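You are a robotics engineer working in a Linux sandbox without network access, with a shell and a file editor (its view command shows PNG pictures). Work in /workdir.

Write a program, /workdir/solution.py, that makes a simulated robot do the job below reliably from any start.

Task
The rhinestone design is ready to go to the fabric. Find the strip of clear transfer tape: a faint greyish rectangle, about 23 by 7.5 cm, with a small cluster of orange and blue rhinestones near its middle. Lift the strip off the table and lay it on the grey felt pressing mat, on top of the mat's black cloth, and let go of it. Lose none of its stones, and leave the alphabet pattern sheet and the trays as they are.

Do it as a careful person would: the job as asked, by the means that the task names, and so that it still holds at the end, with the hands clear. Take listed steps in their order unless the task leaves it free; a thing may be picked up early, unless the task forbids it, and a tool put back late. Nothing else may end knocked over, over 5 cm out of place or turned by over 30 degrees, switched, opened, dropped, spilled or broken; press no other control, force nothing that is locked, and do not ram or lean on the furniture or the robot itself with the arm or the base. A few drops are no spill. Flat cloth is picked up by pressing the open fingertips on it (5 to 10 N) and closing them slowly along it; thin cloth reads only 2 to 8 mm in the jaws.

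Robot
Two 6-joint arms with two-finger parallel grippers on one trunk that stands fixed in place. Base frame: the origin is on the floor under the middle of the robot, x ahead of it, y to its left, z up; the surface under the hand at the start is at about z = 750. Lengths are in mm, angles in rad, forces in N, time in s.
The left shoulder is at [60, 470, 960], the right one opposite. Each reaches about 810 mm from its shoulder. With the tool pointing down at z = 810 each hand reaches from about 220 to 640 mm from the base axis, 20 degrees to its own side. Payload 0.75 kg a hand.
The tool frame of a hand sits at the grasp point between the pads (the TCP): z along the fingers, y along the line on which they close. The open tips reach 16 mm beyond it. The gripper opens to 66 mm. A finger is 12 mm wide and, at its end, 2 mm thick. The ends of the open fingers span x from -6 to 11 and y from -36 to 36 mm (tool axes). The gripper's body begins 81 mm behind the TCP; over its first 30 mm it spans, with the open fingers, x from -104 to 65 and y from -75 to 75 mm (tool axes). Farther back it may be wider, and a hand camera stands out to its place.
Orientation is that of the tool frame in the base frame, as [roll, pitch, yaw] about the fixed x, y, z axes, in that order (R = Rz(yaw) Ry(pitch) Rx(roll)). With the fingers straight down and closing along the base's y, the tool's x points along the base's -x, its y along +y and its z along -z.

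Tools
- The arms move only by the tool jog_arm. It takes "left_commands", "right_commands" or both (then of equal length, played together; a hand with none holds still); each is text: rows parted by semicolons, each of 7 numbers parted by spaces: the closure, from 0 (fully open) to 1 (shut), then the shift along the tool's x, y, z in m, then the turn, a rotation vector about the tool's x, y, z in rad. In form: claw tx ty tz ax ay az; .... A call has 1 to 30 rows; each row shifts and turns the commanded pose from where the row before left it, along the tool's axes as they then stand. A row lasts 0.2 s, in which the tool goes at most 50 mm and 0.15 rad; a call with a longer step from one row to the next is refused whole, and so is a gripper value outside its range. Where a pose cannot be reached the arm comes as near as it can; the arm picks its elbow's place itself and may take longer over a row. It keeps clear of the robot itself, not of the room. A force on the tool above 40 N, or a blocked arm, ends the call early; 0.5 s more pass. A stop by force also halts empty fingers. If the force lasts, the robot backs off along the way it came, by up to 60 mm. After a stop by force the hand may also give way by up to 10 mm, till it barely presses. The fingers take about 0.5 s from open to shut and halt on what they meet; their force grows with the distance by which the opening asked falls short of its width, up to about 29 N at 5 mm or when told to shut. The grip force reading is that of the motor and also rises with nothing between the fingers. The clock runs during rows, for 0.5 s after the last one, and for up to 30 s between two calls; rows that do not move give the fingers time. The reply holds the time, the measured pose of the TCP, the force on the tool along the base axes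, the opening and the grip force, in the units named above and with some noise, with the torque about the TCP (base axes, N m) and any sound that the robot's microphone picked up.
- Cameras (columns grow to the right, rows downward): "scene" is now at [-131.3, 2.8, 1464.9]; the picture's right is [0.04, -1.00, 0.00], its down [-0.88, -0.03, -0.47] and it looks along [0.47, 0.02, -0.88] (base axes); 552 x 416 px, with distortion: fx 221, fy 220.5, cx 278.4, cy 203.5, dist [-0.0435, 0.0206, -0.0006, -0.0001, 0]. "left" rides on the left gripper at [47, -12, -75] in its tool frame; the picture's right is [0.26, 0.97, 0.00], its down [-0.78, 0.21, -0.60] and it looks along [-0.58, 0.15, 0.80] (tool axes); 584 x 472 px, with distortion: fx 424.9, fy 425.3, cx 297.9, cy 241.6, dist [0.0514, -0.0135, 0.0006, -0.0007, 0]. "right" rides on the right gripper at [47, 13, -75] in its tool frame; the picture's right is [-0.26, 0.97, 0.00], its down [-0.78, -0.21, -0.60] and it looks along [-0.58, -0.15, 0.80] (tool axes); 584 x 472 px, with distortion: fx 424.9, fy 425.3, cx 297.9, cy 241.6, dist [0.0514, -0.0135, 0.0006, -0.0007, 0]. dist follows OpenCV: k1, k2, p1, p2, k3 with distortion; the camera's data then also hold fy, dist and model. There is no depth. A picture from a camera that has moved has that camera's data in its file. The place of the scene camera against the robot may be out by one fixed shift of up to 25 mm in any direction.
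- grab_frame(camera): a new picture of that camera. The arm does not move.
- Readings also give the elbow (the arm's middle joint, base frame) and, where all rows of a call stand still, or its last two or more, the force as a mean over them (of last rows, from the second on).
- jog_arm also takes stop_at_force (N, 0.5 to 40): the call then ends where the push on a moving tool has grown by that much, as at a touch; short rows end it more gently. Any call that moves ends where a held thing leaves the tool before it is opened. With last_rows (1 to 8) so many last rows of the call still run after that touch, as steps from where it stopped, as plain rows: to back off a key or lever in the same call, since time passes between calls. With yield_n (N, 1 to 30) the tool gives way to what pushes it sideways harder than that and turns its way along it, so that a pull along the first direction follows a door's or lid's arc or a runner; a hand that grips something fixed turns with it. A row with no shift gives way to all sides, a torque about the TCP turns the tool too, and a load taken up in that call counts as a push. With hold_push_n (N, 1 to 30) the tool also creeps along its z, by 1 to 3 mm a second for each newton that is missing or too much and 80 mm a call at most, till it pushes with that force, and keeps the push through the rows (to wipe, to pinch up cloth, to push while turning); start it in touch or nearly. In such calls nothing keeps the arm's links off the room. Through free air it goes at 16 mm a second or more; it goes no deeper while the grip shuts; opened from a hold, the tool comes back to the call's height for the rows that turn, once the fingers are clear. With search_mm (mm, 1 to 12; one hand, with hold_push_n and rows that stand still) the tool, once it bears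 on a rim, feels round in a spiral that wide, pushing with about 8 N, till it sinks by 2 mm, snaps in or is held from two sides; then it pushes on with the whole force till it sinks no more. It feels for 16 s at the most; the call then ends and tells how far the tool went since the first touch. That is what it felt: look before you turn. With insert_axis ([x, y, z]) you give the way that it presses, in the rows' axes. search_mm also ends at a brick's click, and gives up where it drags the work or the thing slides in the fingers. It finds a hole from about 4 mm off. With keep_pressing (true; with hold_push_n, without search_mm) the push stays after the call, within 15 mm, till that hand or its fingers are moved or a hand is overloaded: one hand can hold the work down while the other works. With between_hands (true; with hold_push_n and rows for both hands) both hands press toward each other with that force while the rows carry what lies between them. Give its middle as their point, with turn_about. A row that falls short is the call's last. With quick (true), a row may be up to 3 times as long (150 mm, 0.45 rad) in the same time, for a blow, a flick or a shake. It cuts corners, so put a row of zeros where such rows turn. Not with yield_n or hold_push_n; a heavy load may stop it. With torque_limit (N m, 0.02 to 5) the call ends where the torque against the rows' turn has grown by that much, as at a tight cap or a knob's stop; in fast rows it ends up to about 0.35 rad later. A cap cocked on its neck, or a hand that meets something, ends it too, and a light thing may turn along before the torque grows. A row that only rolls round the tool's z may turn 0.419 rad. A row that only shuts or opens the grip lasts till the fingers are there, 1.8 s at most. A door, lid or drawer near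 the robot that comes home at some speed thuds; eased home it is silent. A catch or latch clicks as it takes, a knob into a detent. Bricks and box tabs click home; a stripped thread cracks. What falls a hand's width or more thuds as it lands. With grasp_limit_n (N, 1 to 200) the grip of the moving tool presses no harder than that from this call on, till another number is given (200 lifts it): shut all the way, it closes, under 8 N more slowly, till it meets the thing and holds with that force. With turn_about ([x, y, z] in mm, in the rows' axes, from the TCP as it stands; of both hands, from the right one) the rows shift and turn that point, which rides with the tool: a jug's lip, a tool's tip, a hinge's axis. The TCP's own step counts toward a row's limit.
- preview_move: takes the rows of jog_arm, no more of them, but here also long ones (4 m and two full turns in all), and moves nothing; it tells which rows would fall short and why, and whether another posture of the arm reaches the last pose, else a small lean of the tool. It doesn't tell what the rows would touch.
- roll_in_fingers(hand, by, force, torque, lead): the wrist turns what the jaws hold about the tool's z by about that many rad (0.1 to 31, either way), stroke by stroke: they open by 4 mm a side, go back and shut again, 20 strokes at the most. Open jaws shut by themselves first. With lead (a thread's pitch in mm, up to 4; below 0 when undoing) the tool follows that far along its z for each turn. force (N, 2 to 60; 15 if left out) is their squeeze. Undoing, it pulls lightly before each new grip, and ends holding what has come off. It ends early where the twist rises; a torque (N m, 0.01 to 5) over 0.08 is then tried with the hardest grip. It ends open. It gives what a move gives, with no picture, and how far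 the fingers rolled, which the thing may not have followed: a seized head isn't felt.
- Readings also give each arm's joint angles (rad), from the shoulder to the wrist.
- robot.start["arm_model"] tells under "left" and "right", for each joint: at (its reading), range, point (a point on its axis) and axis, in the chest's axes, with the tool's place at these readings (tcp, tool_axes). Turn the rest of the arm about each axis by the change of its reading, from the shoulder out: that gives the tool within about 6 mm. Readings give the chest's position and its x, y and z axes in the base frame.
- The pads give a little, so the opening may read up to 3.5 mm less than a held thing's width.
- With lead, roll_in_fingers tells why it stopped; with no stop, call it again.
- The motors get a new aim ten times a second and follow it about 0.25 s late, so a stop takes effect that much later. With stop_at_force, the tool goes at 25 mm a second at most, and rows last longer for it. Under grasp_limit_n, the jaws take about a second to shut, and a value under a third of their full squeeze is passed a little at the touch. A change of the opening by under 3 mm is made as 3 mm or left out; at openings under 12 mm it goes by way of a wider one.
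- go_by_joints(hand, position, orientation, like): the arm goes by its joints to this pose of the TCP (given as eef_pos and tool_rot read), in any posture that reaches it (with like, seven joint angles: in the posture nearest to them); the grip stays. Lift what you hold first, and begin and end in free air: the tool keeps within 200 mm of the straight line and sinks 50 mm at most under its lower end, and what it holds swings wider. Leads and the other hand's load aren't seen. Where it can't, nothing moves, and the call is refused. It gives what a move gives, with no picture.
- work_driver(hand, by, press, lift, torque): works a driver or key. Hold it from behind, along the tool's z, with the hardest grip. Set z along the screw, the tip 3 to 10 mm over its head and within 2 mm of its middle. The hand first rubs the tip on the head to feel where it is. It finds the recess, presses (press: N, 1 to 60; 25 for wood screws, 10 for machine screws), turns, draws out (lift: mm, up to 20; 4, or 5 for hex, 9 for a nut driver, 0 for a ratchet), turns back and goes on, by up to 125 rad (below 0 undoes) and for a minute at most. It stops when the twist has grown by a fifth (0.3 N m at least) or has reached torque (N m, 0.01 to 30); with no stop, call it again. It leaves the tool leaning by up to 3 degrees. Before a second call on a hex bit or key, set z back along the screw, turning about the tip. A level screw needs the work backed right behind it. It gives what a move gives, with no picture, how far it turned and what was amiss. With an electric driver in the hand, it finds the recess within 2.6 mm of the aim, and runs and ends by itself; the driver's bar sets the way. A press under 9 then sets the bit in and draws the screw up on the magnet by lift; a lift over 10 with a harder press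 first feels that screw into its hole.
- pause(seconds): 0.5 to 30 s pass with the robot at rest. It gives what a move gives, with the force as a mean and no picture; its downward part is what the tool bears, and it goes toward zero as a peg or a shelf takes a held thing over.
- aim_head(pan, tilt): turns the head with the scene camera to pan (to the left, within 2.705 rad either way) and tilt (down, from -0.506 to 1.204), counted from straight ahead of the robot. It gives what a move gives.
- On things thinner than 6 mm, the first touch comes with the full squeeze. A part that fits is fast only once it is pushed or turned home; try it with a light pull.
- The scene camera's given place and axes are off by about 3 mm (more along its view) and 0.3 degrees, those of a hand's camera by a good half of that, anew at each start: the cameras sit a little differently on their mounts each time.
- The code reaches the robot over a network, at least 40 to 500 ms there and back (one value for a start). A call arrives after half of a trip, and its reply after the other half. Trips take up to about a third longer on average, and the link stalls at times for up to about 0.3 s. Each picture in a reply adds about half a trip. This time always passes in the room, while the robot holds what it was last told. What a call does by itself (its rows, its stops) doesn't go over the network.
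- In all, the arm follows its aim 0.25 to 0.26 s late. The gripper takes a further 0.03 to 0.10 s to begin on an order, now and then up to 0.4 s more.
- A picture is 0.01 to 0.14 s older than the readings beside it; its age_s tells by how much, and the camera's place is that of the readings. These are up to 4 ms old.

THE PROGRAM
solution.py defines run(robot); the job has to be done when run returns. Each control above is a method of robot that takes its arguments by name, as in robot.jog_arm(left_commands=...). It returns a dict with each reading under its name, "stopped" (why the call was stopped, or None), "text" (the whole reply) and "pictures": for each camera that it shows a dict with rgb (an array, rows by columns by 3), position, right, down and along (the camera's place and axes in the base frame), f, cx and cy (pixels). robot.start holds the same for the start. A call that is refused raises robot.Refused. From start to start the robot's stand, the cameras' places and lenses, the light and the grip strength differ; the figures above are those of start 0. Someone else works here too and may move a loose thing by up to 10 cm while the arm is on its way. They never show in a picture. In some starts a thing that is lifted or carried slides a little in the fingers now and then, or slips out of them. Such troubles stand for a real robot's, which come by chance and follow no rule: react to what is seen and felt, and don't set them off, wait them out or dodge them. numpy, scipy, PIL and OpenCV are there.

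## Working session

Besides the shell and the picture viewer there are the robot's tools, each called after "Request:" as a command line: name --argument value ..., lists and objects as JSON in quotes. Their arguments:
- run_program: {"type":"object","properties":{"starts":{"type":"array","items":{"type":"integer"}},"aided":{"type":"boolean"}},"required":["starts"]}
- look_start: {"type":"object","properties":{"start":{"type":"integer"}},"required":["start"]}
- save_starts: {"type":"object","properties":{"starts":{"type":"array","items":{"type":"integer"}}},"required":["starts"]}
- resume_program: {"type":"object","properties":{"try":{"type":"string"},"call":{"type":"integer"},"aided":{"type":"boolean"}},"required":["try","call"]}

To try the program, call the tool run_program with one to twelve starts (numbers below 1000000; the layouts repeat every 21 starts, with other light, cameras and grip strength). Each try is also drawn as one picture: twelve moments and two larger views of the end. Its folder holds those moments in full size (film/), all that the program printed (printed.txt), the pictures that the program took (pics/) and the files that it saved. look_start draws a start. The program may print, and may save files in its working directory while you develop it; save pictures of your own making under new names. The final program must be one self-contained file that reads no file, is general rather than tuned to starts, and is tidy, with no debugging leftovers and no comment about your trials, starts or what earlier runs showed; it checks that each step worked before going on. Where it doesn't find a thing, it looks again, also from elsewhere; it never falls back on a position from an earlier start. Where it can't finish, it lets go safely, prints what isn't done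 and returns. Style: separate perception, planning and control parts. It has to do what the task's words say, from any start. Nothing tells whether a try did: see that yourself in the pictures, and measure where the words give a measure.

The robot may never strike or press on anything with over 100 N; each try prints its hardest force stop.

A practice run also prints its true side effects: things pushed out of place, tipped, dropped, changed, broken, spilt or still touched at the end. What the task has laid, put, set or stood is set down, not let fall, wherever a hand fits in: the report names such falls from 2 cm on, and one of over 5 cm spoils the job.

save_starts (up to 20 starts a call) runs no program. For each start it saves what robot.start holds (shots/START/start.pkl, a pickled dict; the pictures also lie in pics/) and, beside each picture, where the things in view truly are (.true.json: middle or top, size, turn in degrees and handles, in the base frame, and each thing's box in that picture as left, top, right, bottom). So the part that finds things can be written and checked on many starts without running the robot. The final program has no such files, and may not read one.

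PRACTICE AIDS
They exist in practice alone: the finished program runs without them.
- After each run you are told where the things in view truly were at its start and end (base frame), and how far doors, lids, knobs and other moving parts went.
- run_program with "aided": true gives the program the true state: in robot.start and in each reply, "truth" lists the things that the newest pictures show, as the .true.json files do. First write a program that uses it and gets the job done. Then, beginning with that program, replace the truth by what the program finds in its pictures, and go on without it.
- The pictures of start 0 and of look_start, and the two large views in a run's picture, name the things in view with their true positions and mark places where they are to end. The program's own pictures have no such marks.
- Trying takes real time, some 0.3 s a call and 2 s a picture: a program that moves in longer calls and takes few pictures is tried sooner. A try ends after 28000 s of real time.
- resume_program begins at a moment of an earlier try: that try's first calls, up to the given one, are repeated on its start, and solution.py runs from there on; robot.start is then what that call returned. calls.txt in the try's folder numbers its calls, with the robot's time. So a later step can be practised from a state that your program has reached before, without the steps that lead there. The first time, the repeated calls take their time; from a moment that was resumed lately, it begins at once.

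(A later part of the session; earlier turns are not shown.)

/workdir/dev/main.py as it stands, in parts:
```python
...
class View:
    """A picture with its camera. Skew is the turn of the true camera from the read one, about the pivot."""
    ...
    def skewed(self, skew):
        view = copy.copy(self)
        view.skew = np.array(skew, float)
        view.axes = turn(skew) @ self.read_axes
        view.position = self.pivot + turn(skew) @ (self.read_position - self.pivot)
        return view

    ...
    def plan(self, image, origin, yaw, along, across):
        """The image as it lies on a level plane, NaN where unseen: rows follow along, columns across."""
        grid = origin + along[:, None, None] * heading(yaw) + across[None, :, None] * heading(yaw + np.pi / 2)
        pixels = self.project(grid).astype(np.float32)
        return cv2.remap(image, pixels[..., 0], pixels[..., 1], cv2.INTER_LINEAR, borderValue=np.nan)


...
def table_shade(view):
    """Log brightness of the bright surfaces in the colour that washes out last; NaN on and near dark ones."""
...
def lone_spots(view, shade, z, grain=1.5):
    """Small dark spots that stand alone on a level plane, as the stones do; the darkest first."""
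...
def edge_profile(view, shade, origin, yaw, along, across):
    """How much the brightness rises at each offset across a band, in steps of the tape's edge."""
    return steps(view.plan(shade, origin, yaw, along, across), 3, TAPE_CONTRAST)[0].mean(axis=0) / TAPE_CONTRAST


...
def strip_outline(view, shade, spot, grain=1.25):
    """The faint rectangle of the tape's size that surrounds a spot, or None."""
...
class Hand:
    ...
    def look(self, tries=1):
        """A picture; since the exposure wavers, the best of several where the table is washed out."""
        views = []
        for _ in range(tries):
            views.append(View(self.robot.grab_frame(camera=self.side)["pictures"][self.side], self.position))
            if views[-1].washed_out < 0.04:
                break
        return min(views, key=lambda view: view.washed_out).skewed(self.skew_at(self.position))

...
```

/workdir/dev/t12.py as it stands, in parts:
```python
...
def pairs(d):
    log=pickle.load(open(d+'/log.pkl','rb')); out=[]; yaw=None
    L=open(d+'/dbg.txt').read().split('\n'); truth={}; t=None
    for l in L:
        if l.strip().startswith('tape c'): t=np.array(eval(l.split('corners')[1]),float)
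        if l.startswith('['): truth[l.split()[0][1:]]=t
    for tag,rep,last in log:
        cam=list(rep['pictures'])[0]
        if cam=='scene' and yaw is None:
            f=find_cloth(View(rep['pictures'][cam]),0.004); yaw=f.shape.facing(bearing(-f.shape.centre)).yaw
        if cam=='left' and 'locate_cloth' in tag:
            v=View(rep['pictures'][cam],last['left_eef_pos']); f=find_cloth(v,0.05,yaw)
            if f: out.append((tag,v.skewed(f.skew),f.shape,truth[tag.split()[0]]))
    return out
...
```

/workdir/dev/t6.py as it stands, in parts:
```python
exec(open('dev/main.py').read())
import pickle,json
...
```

View /workdir/v.png

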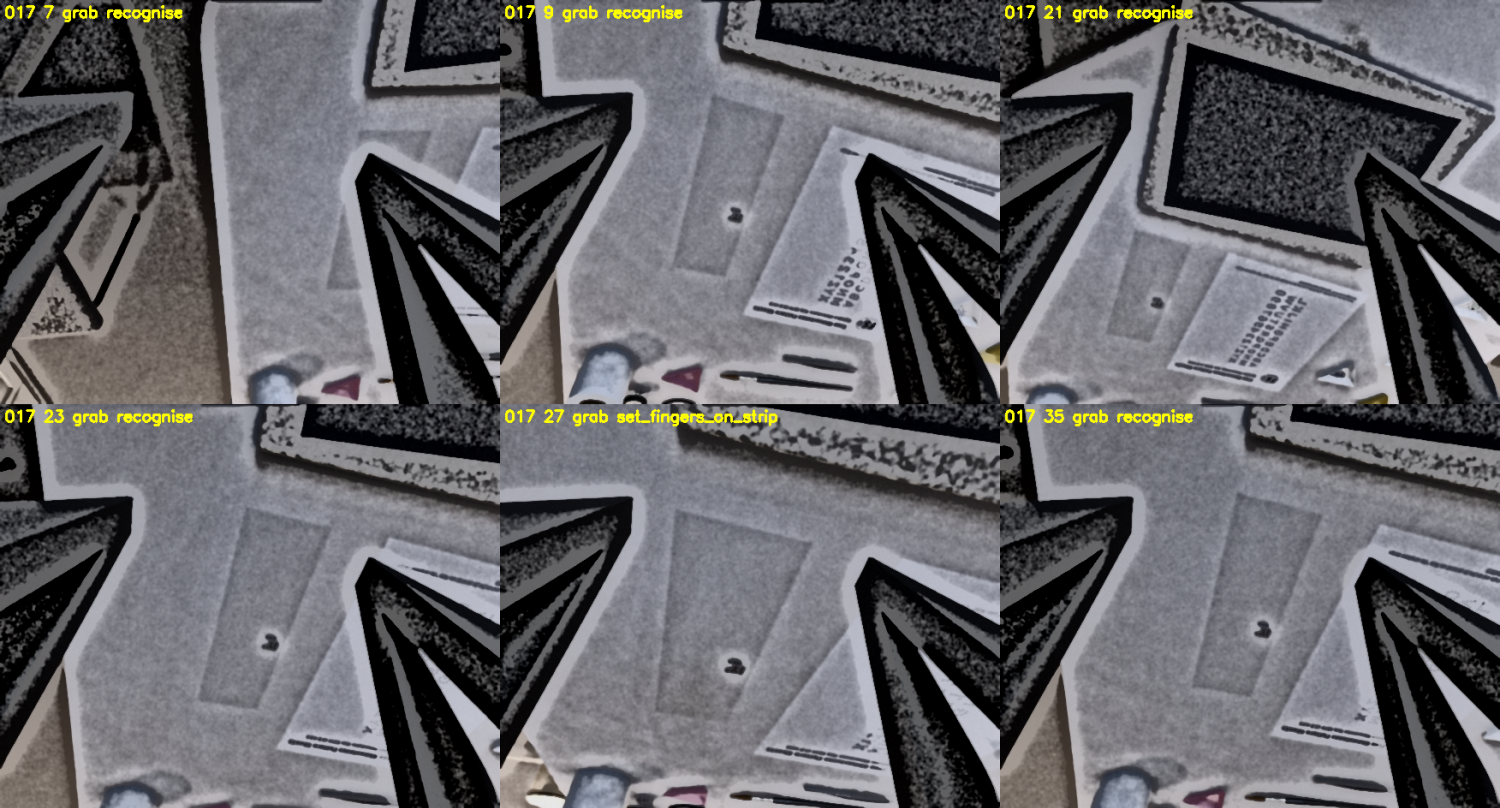

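```bash
cd /workdir && cat > dev/t15.py <<'E'
import pickle
exec(open('dev/main.py').read())
np.set_printoptions(precision=2,suppress=True,linewidth=220)
log=pickle.load(open('runs/026_start1017/log.pkl','rb'))
for n in ('9','23','35'):
    tag,rep,last=[x for x in log if x[0].split()[0]==n][0]
    v=View(rep['pictures']['left'],last['left_eef_pos']).skewed(np.radians([1,-1,-1.2])); sh=table_shade(v)
    mid=np.array([514,-37,750.]); yaw=np.radians(-47); along=np.arange(-190,190,1.25)
    e=edge_profile(v,sh,mid,yaw-np.pi/2,np.arange(-29,29,1.25),along)
    raw=np.nanmean(v.plan(sh,mid,yaw-np.pi/2,np.arange(-29,29,1.25),along),axis=0)
    k=(along<-95); print(n,'along',along[k][::3]); print(' prof',e[k][::3]); print(' raw',raw[k][::3]); print(' min',along[k][e[k].argmin()],e[k].min(),'true',e[abs(along+113)<5].min(),'far',e[abs(along-113)<6].max())
    print([ (lambda g: g and (round(g.length),round(g.width),g.centre))(strip_outline(v,sh,s)) for s in lone_spots(v,sh,750)[:3]])
E
python dev/t15.py 2>&1 | grep -v Warn; cat dev/t6.py
```

```text
  raw=np.nanmean(v.plan(sh,mid,yaw-np.pi/2,np.arange(-29,29,1.25),along),axis=0)
9 along [-190.   -186.25 -182.5  -178.75 -175.   -171.25 -167.5  -163.75 -160.   -156.25 -152.5  -148.75 -145.   -141.25 -137.5  -133.75 -130.   -126.25 -122.5  -118.75 -115.   -111.25 -107.5  -103.75 -100.    -96.25]
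 prof [ 0.    0.03  0.03 -0.11  0.03  0.17  0.18 -0.17 -0.5  -1.   -0.8   1.    1.    1.    0.75  0.01 -0.15 -0.06 -0.08 -0.09 -0.43 -0.49 -0.04  0.15  0.14  0.02]
 raw [4.62 4.69 4.75 4.7  4.72 4.7  4.8  4.76 4.75 4.65 4.28 4.51 4.68 4.83 4.93 4.99 5.03 5.06 5.08 5.09 5.09 5.07 5.06 5.07 5.07 5.07]
 min -157.5 -0.9999996 true -0.609955 far 0.4846545
[(239, 72, array([821.38,  74.72, 750.  ])), (228, 70, array([ 756.03, -202.36,  750.  ])), (266, 69, array([499.88, -22.86, 750.  ]))]
23 along [-190.   -186.25 -182.5  -178.75 -175.   -171.25 -167.5  -163.75 -160.   -156.25 -152.5  -148.75 -145.   -141.25 -137.5  -133.75 -130.   -126.25 -122.5  -118.75 -115.   -111.25 -107.5  -103.75 -100.    -96.25]
 prof [ 0.    0.    0.   -0.08  0.05  0.14  0.23 -0.21 -0.14 -1.   -1.    1.    1.    1.    0.98  0.2  -0.12  0.01 -0.15 -0.05 -0.27 -0.74 -0.05  0.13  0.    0.12]
 raw [ nan  nan 4.63 4.68 4.68 4.67 4.77 4.73 4.71 4.68 4.28 4.42 4.61 4.76 4.89 4.96 5.01 5.04 5.06 5.07 5.08 5.05 5.04 5.04 5.04 5.04]
 min -156.25 -0.9999996 true -0.742003 far 0.47540832
[(268, 69, array([500.3 , -23.32, 750.  ])), (266, 80, array([ 767.49, -106.74,  750.  ])), None]
35 along [-190.   -186.25 -182.5  -178.75 -175.   -171.25 -167.5  -163.75 -160.   -156.25 -152.5  -148.75 -145.   -141.25 -137.5  -133.75 -130.   -126.25 -122.5  -118.75 -115.   -111.25 -107.5  -103.75 -100.    -96.25]
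 prof [ 0.    0.    0.    0.    0.    0.13  0.   -0.13 -0.55 -0.53  0.47  0.51  0.51  0.91  0.72  0.03  0.02 -0.01 -0.12 -0.08 -0.57 -0.48  0.06  0.14  0.12  0.06]
 raw [ nan  nan  nan  nan 4.55 4.63 4.69 4.67 4.67 4.47 4.26 4.5  4.62 4.78 4.88 4.94 4.97 5.01 5.03 5.04 5.04 5.01 5.01 5.01 5.01 5.01]
 min -113.75 -0.70639217 true -0.70639217 far 0.49457824
[(235, 72, array([ 773.35, -217.27,  750.  ])), (225, 69, array([513.82, -36.56, 750.  ])), (239, 74, array([445.7 ,  35.03, 750.  ]))]
exec(open('dev/main.py').read())
import pickle,json
from multiprocessing import Pool
np.set_printoptions(precision=1,suppress=True,linewidth=200)
def one(s):
    st=pickle.load(open(f'shots/{s}/start.pkl','rb'))
    c=np.array([x for x in json.load(open(f'shots/{s}/pics/000_scene.true.json'))['things'] if x['name']=='transfer tape'][0]['centre'])
    out=[]
    for side in ('right','left'):
        strip,fit=find_strip(View(st['pictures'][side],st[side+'_eef_pos']),0.05)
        if strip: out.append((span(strip.shape.centre-c)<30,s,side,fit.support,fit.shape.length,fit.shape.width))
    return out
res=sum(Pool(4).map(one,range(40)),[])
for ok in (True,False):
    r=sorted([x for x in res if x[0]==ok],key=lambda x:x[3].sum()*(1 if ok else -1))
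    print(ok,len(r))
    for x in r[:10]: print('  ',x[1],x[2],x[3],'%.1f %.0f %.0f'%(x[3].sum(),x[4],x[5]))
```

```bash
cd /workdir && wc -l dev/main.py && sed -n 1,330p dev/main.py
```

```text
937 dev/main.py
"""Lift the strip of transfer tape off the table and lay it on the black cloth of the pressing mat.

The left hand pinches a small fold near one end of the strip, lifts it till it hangs free and
drapes it along the cloth. Lengths are in mm and angles in rad, in the robot's base frame.
"""
import copy
from contextlib import suppress
from dataclasses import dataclass, replace

import cv2
import numpy as np
from scipy import ndimage
from scipy.optimize import least_squares
from scipy.spatial.transform import Rotation

# The things
TABLE_Z = 750.0
CLOTH_Z = TABLE_Z + 12.0
TAPE_SIZE = (227.0, 70.0)
CLOTH_SIZE = (250.0, 170.0)
MAT_BORDER = 35.0           # the felt shows at most this far around the cloth
TAPE_CONTRAST = 0.05        # steps of log brightness at their edges
CLOTH_CONTRAST = 0.5

# The robot
SHOULDER = {"left": np.array([60.0, 470.0, 960.0]), "right": np.array([60.0, -470.0, 960.0])}
CAMERA_PLACE = {"left": np.array([47.0, -12.0, -75.0]), "right": np.array([47.0, 13.0, -75.0])}
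CAMERA_AXIS = {"left": np.array([-0.58, 0.15, 0.80]), "right": np.array([-0.58, -0.15, 0.80])}
WIDE_DOUBT = 0.05           # how far a camera may be turned from its reading, before and after it is measured
NARROW_DOUBT = 0.004
FINGERTIP = np.array([0.0, 0.0, 16.0])
FULL_OPENING = 66.0
NO_GRIP_LIMIT = 200.0
UP = np.array([0.0, 0.0, 1.0])

# The work
PINCH_OPENING = 26.0
PINCH_INSET = 20.0          # from the strip's end
PINCH_FORCE = 8.0
GRIP_FORCE = 15.0
FOLD_GAPS = (0.8, 3.0)      # what the fingers read on a fold of the tape alone
VEER = -0.12                # the fold makes the strip lie at this angle to the fingers
SAME_PLACE = 30.0           # two sightings of the stones may differ by this much
OVERHANG_LIMIT = 12.0
ATTEMPTS = 8


# --------------------------------------------------------------------------------------------
# Geometry
# --------------------------------------------------------------------------------------------

def heading(angle):
    return np.array([np.cos(angle), np.sin(angle), 0.0])


def bearing(vector):
    return float(np.arctan2(vector[1], vector[0]))


def wrap(angle, period=2 * np.pi):
    return (angle + period / 2) % period - period / 2


def span(vector):
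    """Length of a vector as seen from above."""
    return float(np.hypot(vector[0], vector[1]))


def radial(side, position):
    """The direction from that shoulder to the position."""
    return bearing(position - SHOULDER[side])


def turn(vector):
    return Rotation.from_rotvec(vector).as_matrix()


def turn_vector(matrix):
    return Rotation.from_matrix(matrix).as_rotvec()


@dataclass
class Rectangle:
    """A level rectangle; yaw is the direction of its length."""
    centre: np.ndarray
    yaw: float
    length: float
    width: float

    def point(self, along, across=0.0):
        return self.centre + along * heading(self.yaw) + across * heading(self.yaw + np.pi / 2)

    def local(self, points):
        return (points - self.centre) @ np.column_stack([heading(self.yaw), heading(self.yaw + np.pi / 2)])

    def beyond(self, points):
        """How far the points lie outside; below zero they are within."""
        return (abs(self.local(points)) - [self.length / 2, self.width / 2]).max(axis=-1)

    def corners(self):
        a, b = self.length / 2, self.width / 2
        return np.array([self.point(-a, -b), self.point(a, -b), self.point(a, b), self.point(-a, b)])

    def facing(self, yaw):
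        """The same rectangle, with its length pointing the way that is nearer to yaw."""
        return replace(self, yaw=yaw + wrap(self.yaw - yaw, np.pi))


@dataclass
class Pose:
    """A pose of the hand: the fingers point down, close across yaw, lean toward it by tilt and about it by roll."""
    position: np.ndarray
    yaw: float
    tilt: float = 0.0
    roll: float = 0.0

    @property
    def axes(self):
        return turn(self.yaw * UP) @ turn([self.roll, 0, 0]) @ turn([0, -self.tilt, 0]) @ np.diag([-1.0, 1.0, -1.0])

    def shifted(self, offset):
        return replace(self, position=self.position + offset)


# --------------------------------------------------------------------------------------------
# Perception
# --------------------------------------------------------------------------------------------

def log_brightness(image):
    return cv2.GaussianBlur(np.log(image.astype(np.float32) + 5), (0, 0), 0.8)


class View:
    """A picture with its camera. Skew is the turn of the true camera from the read one, about the pivot."""

    def __init__(self, picture, pivot=None):
        self.rgb = np.asarray(picture["rgb"])
        self.grey = self.rgb.astype(np.float32).mean(axis=2)
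        self.shade = log_brightness(self.grey)
        self.washed_out = float((self.rgb.min(axis=2) >= 245).mean())
        self.read_position = self.position = np.array(picture["position"], float)
        axes = np.column_stack([picture[name] for name in ("right", "down", "along")])
        self.read_axes = self.axes = Rotation.from_matrix(axes).as_matrix()
        self.pivot = self.position if pivot is None else np.array(pivot, float)
        self.skew = np.zeros(3)
        self.lens = np.array([[picture["f"], 0, picture["cx"]],
                              [0, picture.get("fy", picture["f"]), picture["cy"]],
                              [0, 0, 1.0]])
        self.dist = np.array(picture.get("dist", np.zeros(5)), float)

    def skewed(self, skew):
        view = copy.copy(self)
        view.skew = np.array(skew, float)
        view.axes = turn(skew) @ self.read_axes
        view.position = self.pivot + turn(skew) @ (self.read_position - self.pivot)
        return view

    def project(self, points):
        local = (points - self.position) @ self.axes
        depth = np.maximum(local[..., 2], 1e-3)
        x, y = np.clip(local[..., 0] / depth, -2, 2), np.clip(local[..., 1] / depth, -2, 2)
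        k1, k2, p1, p2, k3 = self.dist
        r2 = x * x + y * y
        gain = 1 + r2 * (k1 + r2 * (k2 + r2 * k3))
        u = x * gain + 2 * p1 * x * y + p2 * (r2 + 2 * x * x)
        v = y * gain + 2 * p2 * x * y + p1 * (r2 + 2 * y * y)
        pixels = np.stack([u, v], -1) * np.diag(self.lens)[:2] + self.lens[:2, 2]
        pixels[local[..., 2] < 5] = -10
        return pixels

    def rays(self, pixels):
        flat = cv2.undistortPoints(np.asarray(pixels, float).reshape(-1, 1, 2), self.lens, self.dist)[:, 0]
        return np.column_stack([flat, np.ones(len(flat))])

    def on_plane(self, pixels, z):
        rays = self.rays(pixels) @ self.axes.T
        return self.position + rays * (z - self.position[2]) / rays[:, 2:]

    def mask(self, shape, margin):
        """The pixels that show a level rectangle and a margin around it."""
        pixels = np.indices(self.grey.shape)[::-1].reshape(2, -1).T
        return shape.beyond(self.on_plane(pixels, shape.centre[2])).reshape(self.grey.shape) < margin

    def plan(self, image, origin, yaw, along, across):
        """The image as it lies on a level plane, NaN where unseen: rows follow along, columns across."""
        grid = origin + along[:, None, None] * heading(yaw) + across[None, :, None] * heading(yaw + np.pi / 2)
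        pixels = self.project(grid).astype(np.float32)
        return cv2.remap(image, pixels[..., 0], pixels[..., 1], cv2.INTER_LINEAR, borderValue=np.nan)


@dataclass
class Fit:
    """A rectangle in a picture, the camera's skew that goes with it, and the seen share of each edge."""
    shape: Rectangle
    skew: np.ndarray
    support: np.ndarray

    @property
    def clear(self):
        return self.support.sum() > 2.2


@dataclass
class Strip:
    """The tape, pointing away from the end at which it is taken, and its cluster of stones."""
    shape: Rectangle
    stones: np.ndarray

    @property
    def free_part(self):
        """The part that stays flat when the strip is pinched."""
        return replace(self.shape, centre=self.shape.point(self.shape.length / 4), length=self.shape.length / 2.5)

    def placed(self, stones, yaw):
        """The same strip with its stones at another place."""
        turned = replace(self.shape, centre=stones, yaw=yaw)
        return Strip(replace(turned, centre=turned.point(*-self.shape.local(self.stones))), stones)


def steps(plan, width, limit=np.inf):
    """Brightness step along the rows, less the slope of soft shadows; clipped, lest strong edges outvote faint ones."""
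    kernel = np.r_[-np.ones(width), 0, np.ones(width)] / width
    step = ndimage.correlate1d(plan, kernel, axis=1, mode="constant", cval=np.nan)
    seen = np.isfinite(step)
    step = np.where(seen, step, 0)
    slope, weight = (ndimage.uniform_filter1d(part, 8 * width + 1, axis=1, mode="constant")
                     for part in (np.clip(step, -2 * limit, 2 * limit), seen.astype(np.float32)))
    return np.clip(step - slope / np.maximum(weight, 0.1), -limit, limit) * seen, seen


def trace_edge(view, shade, a, b, reach, contrast):
    """Pixels on the straight edge near a-b that is brighter on its right, and the share of it that is seen."""
    length, yaw = span(b - a), bearing(b - a)
    grain = 0.75 * np.clip(np.linalg.norm((a + b) / 2 - view.position) / view.lens[0, 0], 0.4, 2.0)
    along = np.arange(3, length - 3, grain)
    margin = 20
    across = np.arange(-reach - margin * grain, reach + margin * grain, grain)
    plan = view.plan(shade, a, yaw, along, -across)
    (step, seen), (sharp, _) = steps(plan, 4, 1.5 * contrast), steps(plan, 3)
    pieces = np.array_split(np.arange(len(along)), max(4, int(length / 14)))
    profiles = np.array([step[piece].mean(axis=0) for piece in pieces]) / contrast
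    places = np.array([along[piece].mean() for piece in pieces])

    ends, share = np.arange(margin, len(across) - margin), places / length
    lines = np.rint(ends[:, None, None] * (1 - share) + ends[None, :, None] * share).astype(int)
    scores = profiles[np.arange(len(pieces)), lines].sum(axis=2)
    line = lines[np.unravel_index(scores.argmax(), scores.shape)]

    points = []
    for piece, profile, place, column in zip(pieces, profiles, places, line):
        if profile[column] < 0.25 or seen[piece, column - 3:column + 4].mean(axis=0).min() < 0.9:
            continue
        ridge = ndimage.gaussian_filter1d(sharp[piece].mean(axis=0), 1.0)
        column += ridge[column - 2:column + 3].argmax() - 2
        before, peak, after = ridge[column - 1:column + 2]
        if peak > max(before, after):
            offset = across[column] + grain * (before - after) / (2 * (before - 2 * peak + after))
            points.append(a + place * heading(yaw) - offset * heading(yaw + np.pi / 2))
    if len(points) < 2:
        return np.zeros((0, 2)), 0.0
    return view.project(np.array(points)), len(points) / len(pieces)


def fit_rectangle(view, shade, guess, size, contrast, reaches, skew_doubt, yaw_doubt=0.3):
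    """Fit a dark level rectangle, and the camera's skew with it, to the edges near a guess."""
    expected = np.r_[view.skew, guess.centre[:2], guess.yaw, size]
    doubt = np.r_[skew_doubt, 40, 40, yaw_doubt, 0.04 * np.array(size)]
    state = np.r_[expected[:6], guess.length, guess.width]

    def unpack(x):
        return Rectangle(np.array([x[3], x[4], guess.centre[2]]), *x[5:]), view.skewed(x[:3])

    def residuals(x, rays, sides):
        shape, camera = unpack(x)
        corners = shape.corners() - camera.position
        normals = np.cross(corners, np.roll(corners, -1, axis=0)) @ camera.axes
        normals /= np.linalg.norm(normals[:, :2], axis=1, keepdims=True)
        error = view.lens[0, 0] * (rays * normals[sides]).sum(axis=1) / 0.3
        return np.r_[error / (1 + (error / 2) ** 2) ** 0.3, (x - expected) / doubt]

    for reach in reaches:
        shape, camera = unpack(state)
        corners = shape.corners()
        edges, support = zip(*(trace_edge(camera, shade, a, b, reach, contrast)
                               for a, b in zip(corners, np.roll(corners, -1, axis=0))))
        if np.count_nonzero(support) < 2:
            return None
        sides = np.repeat(np.arange(4), [len(edge) for edge in edges])
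        state = least_squares(residuals, state, x_scale=doubt, args=(view.rays(np.vstack(edges)), sides)).x
        if np.abs(state[6:] / size - 1).max() > 0.18:
            return None
    return Fit(unpack(state)[0], state[:3], np.array(support))


def cloth_outline(view, limit, grain=4.0):
    """The rectangle of the cloth's size that is darker than the limit and has a brighter border, or None."""
    xs, ys = np.arange(0, 1000, grain), np.arange(-500, 800, grain)
    plan = view.plan(view.grey, CLOTH_Z * UP, 0.0, xs, ys)
    dark, bright = (plan < limit).astype(np.float32), (plan >= limit).astype(np.float32)
    x, y = np.meshgrid(*[np.arange(-180, 181, grain)] * 2, indexing="ij")

    def share(image, mask):
        return cv2.filter2D(image, -1, (mask / mask.sum()).astype(np.float32), borderType=cv2.BORDER_CONSTANT)

    outline, best = None, 0.6
    for yaw in np.radians(np.arange(0, 180, 4)):
        beyond = np.maximum(abs(x * np.cos(yaw) + y * np.sin(yaw)) - CLOTH_SIZE[0] / 2,
                            abs(y * np.cos(yaw) - x * np.sin(yaw)) - CLOTH_SIZE[1] / 2)
        inside, border = beyond < -2, (beyond > 2) & (beyond < 16)
        match = share(bright, border) + 0.3 * share(dark, inside) - 4 * share(bright, inside)
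        i, j = np.unravel_index(match.argmax(), match.shape)
        if match[i, j] > best:
            outline, best = Rectangle(np.array([xs[i], ys[j], CLOTH_Z]), yaw, *CLOTH_SIZE), match[i, j]
    return outline


def find_cloth(view, skew_doubt, known_yaw=None):
    """The black cloth, or None. Its direction, where known, fixes the camera's skew about the vertical."""
    white = np.percentile(view.grey, 95)
    for share in (0.4, 0.7, 0.25):
        guess, yaw_doubt = cloth_outline(view, share * white), 0.3
        if guess is None:
            continue
        if known_yaw is not None:
            if abs(wrap(guess.yaw - known_yaw, np.pi)) > 0.2:
                continue
            guess, yaw_doubt = replace(guess, yaw=known_yaw), 0.004
        fit = fit_rectangle(view, view.shade, guess, CLOTH_SIZE, CLOTH_CONTRAST, (22, 8), [skew_doubt] * 3, yaw_doubt)
        if fit and fit.support.min() > 0.25 and fit.support.sum() > 2.4:
            return fit
```

```bash
cd /workdir && ls dev runs | head -100; cat dev/t15.py
```

```text
dev:
debug.py
e1.py
e2.py
e3.py
e4.py
e5.py
e6.py
e7.py
ends.py
exp_pinch.py
inject.py
kin.py
lib0.py
main.py
main_v1.py
main_v2.py
main_v3.py
main_v4.py
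main_v5.py
main_v6.py
mont.py
perc.py
perc2.py
raw.py
rep.py
show.py
slide.py
t1.py
t10.py
t11.py
t12.py
t13.py
t14.py
t15.py
t2.py
t3.py
t4.py
t5.py
t6.py
t7.py
t8.py
t9.py
var.py

runs:
003_start0
004_start0
004_start2
005_start2
006_start2
007_start2
008_start0
008_start1
008_start2
008_start3
008_start4
008_start5
008_start6
008_start7
009_start0
009_start1
009_start2
009_start3
009_start4
009_start5
009_start6
009_start8
010_start0
010_start1
010_start2
010_start3
011_start100
011_start101
011_start102
011_start103
011_start104
011_start105
011_start106
011_start107
011_start108
011_start109
011_start110
011_start111
012_start107
013_start200
013_start201
013_start202
013_start203
013_start204
013_start205
013_start206
013_start207
014_start300
014_start301
014_start302
014_start303
014_start304
014_start305
014_start306
import pickle
exec(open('dev/main.py').read())
np.set_printoptions(precision=2,suppress=True,linewidth=220)
log=pickle.load(open('runs/026_start1017/log.pkl','rb'))
for n in ('9','23','35'):
    tag,rep,last=[x for x in log if x[0].split()[0]==n][0]
    v=View(rep['pictures']['left'],last['left_eef_pos']).skewed(np.radians([1,-1,-1.2])); sh=table_shade(v)
    mid=np.array([514,-37,750.]); yaw=np.radians(-47); along=np.arange(-190,190,1.25)
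    e=edge_profile(v,sh,mid,yaw-np.pi/2,np.arange(-29,29,1.25),along)
    raw=np.nanmean(v.plan(sh,mid,yaw-np.pi/2,np.arange(-29,29,1.25),along),axis=0)
    k=(along<-95); print(n,'along',along[k][::3]); print(' prof',e[k][::3]); print(' raw',raw[k][::3]); print(' min',along[k][e[k].argmin()],e[k].min(),'true',e[abs(along+113)<5].min(),'far',e[abs(along-113)<6].max())
    print([ (lambda g: g and (round(g.length),round(g.width),g.centre))(strip_outline(v,sh,s)) for s in lone_spots(v,sh,750)[:3]])
```

```bash
cd /workdir && sed -n 330,640p dev/main.py
```

```text
            return fit
    return None


def table_shade(view):
    """Log brightness of the bright surfaces in the colour that washes out last; NaN on and near dark ones."""
    smooth = cv2.GaussianBlur(view.grey, (0, 0), 1.5)
    dark = (smooth < 0.5 * np.percentile(smooth, 80)).astype(np.uint8)
    kernel = np.ones((11, 11), np.uint8)
    dark = cv2.dilate(cv2.morphologyEx(dark, cv2.MORPH_OPEN, kernel), kernel)
    return np.where(dark > 0, np.nan, log_brightness(view.rgb.min(axis=2))).astype(np.float32)


def dark_marks(plan, grain):
    """How much darker each point is than its surroundings; shadows and other wide patches do not count."""
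    seen = np.isfinite(plan)
    plan = np.where(seen, plan, -9).astype(np.float32)
    size = 2 * int(10 / grain) + 1
    marks = cv2.morphologyEx(plan, cv2.MORPH_BLACKHAT, cv2.getStructuringElement(cv2.MORPH_ELLIPSE, (size, size)))
    weight = cv2.GaussianBlur(seen.astype(np.float32), (0, 0), 4 / grain)
    marks = cv2.GaussianBlur(marks * seen, (0, 0), 4 / grain) / np.maximum(weight, 1e-3)
    return np.where(weight > 0.8, marks, np.nan)


def lone_spots(view, shade, z, grain=1.5):
    """Small dark spots that stand alone on a level plane, as the stones do; the darkest first."""
    xs, ys = np.arange(100, 900, grain), np.arange(-500, 600, grain)
    marks = dark_marks(view.plan(shade, z * UP, 0.0, xs, ys), grain)
    depth = np.nan_to_num(marks)
    ring = np.array([np.rint(22 / grain * heading(a)[:2]) for a in np.linspace(0, 2 * np.pi, 48, False)], int)
    spots = []
    for peak in np.argwhere((depth > 0.06) & (depth == ndimage.maximum_filter(depth, 15))):
        around = marks[tuple(np.clip(peak + ring, 0, np.array(marks.shape) - 1).T)]
        around = around[np.isfinite(around)]
        if len(around) >= 20:
            standing = marks[tuple(peak)] - around.max()
            if standing > max(0.05, around.max() - np.median(around)):
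                spots.append((standing, np.array([xs[peak[0]], ys[peak[1]], z])))
    return [spot for _, spot in sorted(spots, key=lambda entry: -entry[0])]


def is_plain(view, shade, shape, stones, grain=1.5):
    """Whether the inside of the rectangle is seen, and bare but for the stones."""
    along = np.arange(-shape.length / 2, shape.length / 2, grain)
    across = np.arange(-shape.width / 2, shape.width / 2, grain)
    marks = dark_marks(view.plan(shade, shape.centre, shape.yaw, along, across), grain)
    a, b = shape.local(stones)
    marks = marks[np.isfinite(marks) & (np.hypot(along[:, None] - a, across[None, :] - b) > 22)]
    return marks.size > 0.4 * along.size * across.size and np.percentile(marks, 95) - np.median(marks) < 0.035


def edge_profile(view, shade, origin, yaw, along, across):
    """How much the brightness rises at each offset across a band, in steps of the tape's edge."""
    return steps(view.plan(shade, origin, yaw, along, across), 3, TAPE_CONTRAST)[0].mean(axis=0) / TAPE_CONTRAST


def pair_score(falling, rising):
    return np.minimum(falling, rising) + 0.2 * (falling + rising)


def strip_outline(view, shade, spot, grain=1.25):
    """The faint rectangle of the tape's size that surrounds a spot, or None."""
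    def pairs_apart(offsets, size, slack, margin):
        low, high = offsets[:, None], offsets[None, :]
        return (abs((high - low) / size - 1) < slack) & (low < -margin) & (high > margin), high - low

    across, yaws = np.arange(-80, 80, grain), np.radians(np.arange(-4, 184, 1.5))
    sides = np.array([edge_profile(view, shade, spot, yaw, np.arange(-85, 85, 2 * grain), across) for yaw in yaws])
    falling = ndimage.maximum_filter1d(-sides, 3, axis=0)[:, :, None]
    rising = ndimage.maximum_filter1d(sides, 3, axis=0)[:, None, :]
    allowed, widths = pairs_apart(across, TAPE_SIZE[1], 0.2, 4)
    scores = allowed * pair_score(falling, rising) * (1 - 10 * (widths / TAPE_SIZE[1] - 1) ** 2)
    k, i, j = np.unravel_index(scores.argmax(), scores.shape)
    if scores[k, i, j] < 0.25:
        return None
    near = slice(max(k - 1, 0), k + 2)
    yaw = (yaws[near][sides[near, i].argmin()] + yaws[near][sides[near, j].argmax()]) / 2
    width = across[j] - across[i]
    middle = spot + (across[i] + across[j]) / 2 * heading(yaw + np.pi / 2)

    along = np.arange(-190, 190, grain)
    ends = edge_profile(view, shade, middle, yaw - np.pi / 2, np.arange(5 - width / 2, width / 2 - 5, grain), along)
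    allowed, lengths = pairs_apart(along, TAPE_SIZE[0], 0.25, 50)
    misshapen = abs(lengths / width - TAPE_SIZE[0] / TAPE_SIZE[1])
    scores = np.where(allowed, ends[None, :] - ends[:, None] - 0.25 * misshapen, -np.inf)
    i, j = np.unravel_index(scores.argmax(), scores.shape)
    return Rectangle(middle + (along[i] + along[j]) / 2 * heading(yaw), yaw, lengths[i, j], width)


def find_strip(view, tilt_doubt):
    """The likeliest strip with stones on the table and its fit, or (None, None)."""
    shade = table_shade(view)
    found = []
    for spot in lone_spots(view, shade, TABLE_Z)[:8]:
        guess = strip_outline(view, shade, spot)
        fit = guess and fit_rectangle(view, shade, guess, TAPE_SIZE, TAPE_CONTRAST, (9, 4),
                                      [tilt_doubt, tilt_doubt, 0.001])
        if fit and fit.support.sum() > 1.2:
            camera = view.skewed(fit.skew)
            stones = camera.on_plane(view.project(spot[None]), TABLE_Z)[0]
            if is_plain(camera, shade, fit.shape, stones):
                found.append((Strip(fit.shape.facing(radial("left", fit.shape.centre)), stones), fit))
    return max(found, key=lambda entry: entry[1].support.sum(), default=(None, None))


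def follow_strip(view, shade, spot, known, grain=1.25):
    """A known strip with its stones at the spot, turned the way in which its long edges show, or None.

    Where no edges show, a spot near the known place is taken for the stones of the unturned strip.
    """
    along, across = np.arange(-60, 90, 2 * grain), np.arange(-75, 75, grain)
    yaws = np.radians(np.arange(0, 360, 1.5))
    sides = np.array([edge_profile(view, shade, spot, yaw, along, across) for yaw in yaws])
    falling, rising = (ndimage.maximum_filter1d(sign * sides, 3, axis=1) for sign in (-1, 1))
    gap = round(known.shape.width / grain)
    in_place = abs((across[:-gap] + across[gap:]) / 2 + known.shape.local(known.stones)[1]) < 6
    scores = pair_score(falling[:, :-gap], rising[:, gap:])[:, in_place].max(axis=1)
    if scores.max() > 0.42:
        return known.placed(spot, yaws[scores.argmax()])
    return known.placed(spot, known.shape.yaw) if span(spot - known.stones) < SAME_PLACE else None


def shade_beside_mat(view, cloth):
    return np.where(view.mask(cloth, MAT_BORDER), np.nan, table_shade(view))


def strip_on_table(view, known, cloth):
    """A known strip whose stones lie on the table, or None. Its other half may be creased or lie on the mat."""
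    shade = shade_beside_mat(view, cloth)
    for spot in lone_spots(view, shade, TABLE_Z)[:6]:
        strip = follow_strip(view, shade, spot, known)
        if strip and is_plain(view, shade, strip.free_part, spot):
            return strip
    return None


def strip_on_cloth(view, known, cloth):
    """A known strip whose stones, told by their orange, lie on the cloth, or None."""
    colours, on_cloth = log_brightness(view.rgb), view.mask(cloth, -3.5)
    spots = lone_spots(view, np.where(on_cloth, colours[..., 2] - colours[..., 0], np.nan), CLOTH_Z)
    return follow_strip(view, np.where(on_cloth, view.shade, table_shade(view)), spots[0], known) if spots else None


def strip_from_close(view, known, cloth, tilt_doubt):
    """The strip and the camera's skew as they show from close by, or (None, None) when it is no longer there."""
    shade = shade_beside_mat(view, cloth)
    stones = next((spot for spot in lone_spots(view, shade, TABLE_Z) if span(spot - known.stones) < SAME_PLACE), None)
    if stones is None:
        return None, None
    strip = known.placed(stones, known.shape.yaw)
    fit = fit_rectangle(view, shade, strip.shape, TAPE_SIZE, TAPE_CONTRAST, (9, 4, 3), [tilt_doubt, tilt_doubt, 0.001])
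    if fit is None or np.sort(fit.support)[1] < 0.5:
        return strip, view.skew
    return Strip(fit.shape, view.skewed(fit.skew).on_plane(view.project(stones[None]), TABLE_Z)[0]), fit.skew


# --------------------------------------------------------------------------------------------
# Planning
# --------------------------------------------------------------------------------------------

ASIDE = {"left": Pose(np.array([330.0, 600.0, 1050.0]), 0.4), "right": Pose(np.array([300.0, -330.0, 1000.0]), 0.3)}

# The hand's way from the hanging strip to the flat one: (ahead of, above) its last place, in free lengths of strip.
DRAPE = [(0.92, 1.1), (0.86, 0.92), (0.72, 0.74), (0.5, 0.56), (0.27, 0.32), (0.12, 0.13), (0.03, 0.03), (-0.01, 0.01)]


def viewing_pose(side, target, yaw, distance):
    """A pose from which the hand's camera looks at the target, leaning where the arm would be stretched."""
    for tilt in np.arange(0, 0.45, 0.1):
        pose = Pose(target, yaw, tilt)
        pose = pose.shifted(-pose.axes @ (CAMERA_PLACE[side] + distance * CAMERA_AXIS[side]))
        if span(pose.position - SHOULDER[side]) < 560:
            break
    return pose


def strip_viewing_pose(side, shape):
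    """Shows all of the strip between the open fingers: along it where the arm can, else from farther off."""
    outward = radial(side, shape.centre)
    yaw = outward + 0.5 * np.sin(2 * (shape.yaw - outward))
    return viewing_pose(side, shape.centre, yaw, 330 + 70 * abs(np.sin(shape.yaw - yaw)))


def search_poses(side):
    """Views that together cover the part of the table that the left hand reaches."""
    below_shoulder = np.array([*SHOULDER["left"][:2], TABLE_Z])
    targets = [below_shoulder + reach * heading(np.radians(angle))
               for reach, angles in ((680, range(-60, 1, 15)), (480, range(0, -61, -20))) for angle in angles]
    return [viewing_pose(side, target, radial(side, target), 400)
            for target in targets if span(target - SHOULDER[side]) < 750]


def surface_z(point, cloth):
    return CLOTH_Z if cloth.beyond(point) < MAT_BORDER else TABLE_Z


def pinch_pose(shape, cloth, tilt, roll):
    """The pose with the fingertips on the strip's end, closing across it."""
    tips = shape.point(PINCH_INSET - shape.length / 2)
    tips[2] = surface_z(tips, cloth)
    pose = Pose(tips, shape.yaw, tilt, roll)
    return pose.shifted(-pose.axes @ FINGERTIP)


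def hover_pose(pinch):
    """Back along the fingers from the pinch, where the camera sees the whole strip."""
    return pinch.shifted(-55 * pinch.axes[:, 2] - 12 * heading(pinch.yaw))


def roll_correction(before, after):
    """A strip that slid sideways instead of folding was pressed by one finger only: raise that one."""
    end = PINCH_INSET - before.length / 2
    slide = before.local(after.facing(before.yaw).point(end))[1]
    return -0.016 * np.sign(slide) if 5 < abs(slide) < PINCH_OPENING else 0.0


@dataclass
class Hold:
    """The strip as it lay, the hand as it stood when it took hold, and its height over what it pressed on."""
    strip: Strip
    pose: Pose
    height: float

    @property
    def free_length(self):
        return self.strip.shape.length / 2 - self.strip.shape.local(self.pose.position)[0]

    def laid(self, centre, yaw):
        """The strip, lying flat with its middle at the centre."""
        shape = replace(self.strip.shape, centre=centre, yaw=yaw)
        return Strip(shape, shape.point(*self.strip.shape.local(self.strip.stones)))

    def drape(self, goal):
        """Poses that set the hanging end down at the goal's far end and lay the rest back from there."""
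        shape, course = self.strip.shape, goal.yaw - VEER
        last = Pose(goal.point(*shape.local(self.pose.position)) + self.height * UP,
                    self.pose.yaw + course - shape.yaw, self.pose.tilt)
        return [last.shifted(self.free_length * (ahead * heading(course) + above * UP)) for ahead, above in DRAPE]


# --------------------------------------------------------------------------------------------
# Control
# --------------------------------------------------------------------------------------------

class Unfinished(Exception):
    """The job cannot be carried on."""


class Slipped(Exception):
    """The strip has left the fingers."""


class Hand:
    """One arm and its gripper. Moves start from the measured pose, since the soft joints trail their command."""

    def __init__(self, robot, side, reading):
        self.robot, self.side, self.reading = robot, side, reading
        self.closure = 0.0
        self.laden = False
        self.joint_errors = np.zeros(4)

    def wrist_axes(self):
        """The axes of the last four joints, as columns."""
        model = self.robot.start["arm_model"][self.side]
        rotation, axes = np.eye(3), []
        for axis, rest, angle in zip(model["axis"], model["at"], self.reading[f"{self.side}_joint angles"]):
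            axes.append(rotation @ axis)
            rotation = rotation @ turn(np.multiply(axis, angle - rest))
        return np.array(axes[-4:]).T

    def skew_at(self, position):
        """The turn of the true hand from the read one, which comes of errors in the joints' readings."""
        swing = radial(self.side, position) - radial(self.side, self.position)
        return turn(swing * UP) @ self.wrist_axes() @ self.joint_errors

    def learn_skew(self, skew):
        axes = self.wrist_axes()
        unexplained = skew - axes @ self.joint_errors
        self.joint_errors += axes.T @ np.linalg.solve(axes @ axes.T + 0.005 * np.eye(3), unexplained)

    @property
    def position(self):
        return np.array(self.reading[f"{self.side}_eef_pos"], float)

    @property
    def read_axes(self):
        return Rotation.from_euler("xyz", self.reading[f"{self.side}_tool_rot"]).as_matrix()

    @property
    def axes(self):
        return turn(self.skew_at(self.position)) @ self.read_axes

    @property
    def pose(self):
        yaw = bearing(self.axes[:, 1]) - np.pi / 2
        return Pose(self.position, yaw, np.arcsin(self.axes[:, 2] @ heading(yaw)), np.arcsin(self.axes[2, 1]))

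    @property
    def gap(self):
        return self.reading[f"{self.side}_finger_gap"]

    @property
    def squeeze(self):
        return self.reading[f"{self.side}_gripper_force"]

    def look(self, tries=1):
        """A picture; since the exposure wavers, the best of several where the table is washed out."""
        views = []
        for _ in range(tries):
            views.append(View(self.robot.grab_frame(camera=self.side)["pictures"][self.side], self.position))
            if views[-1].washed_out < 0.04:
```

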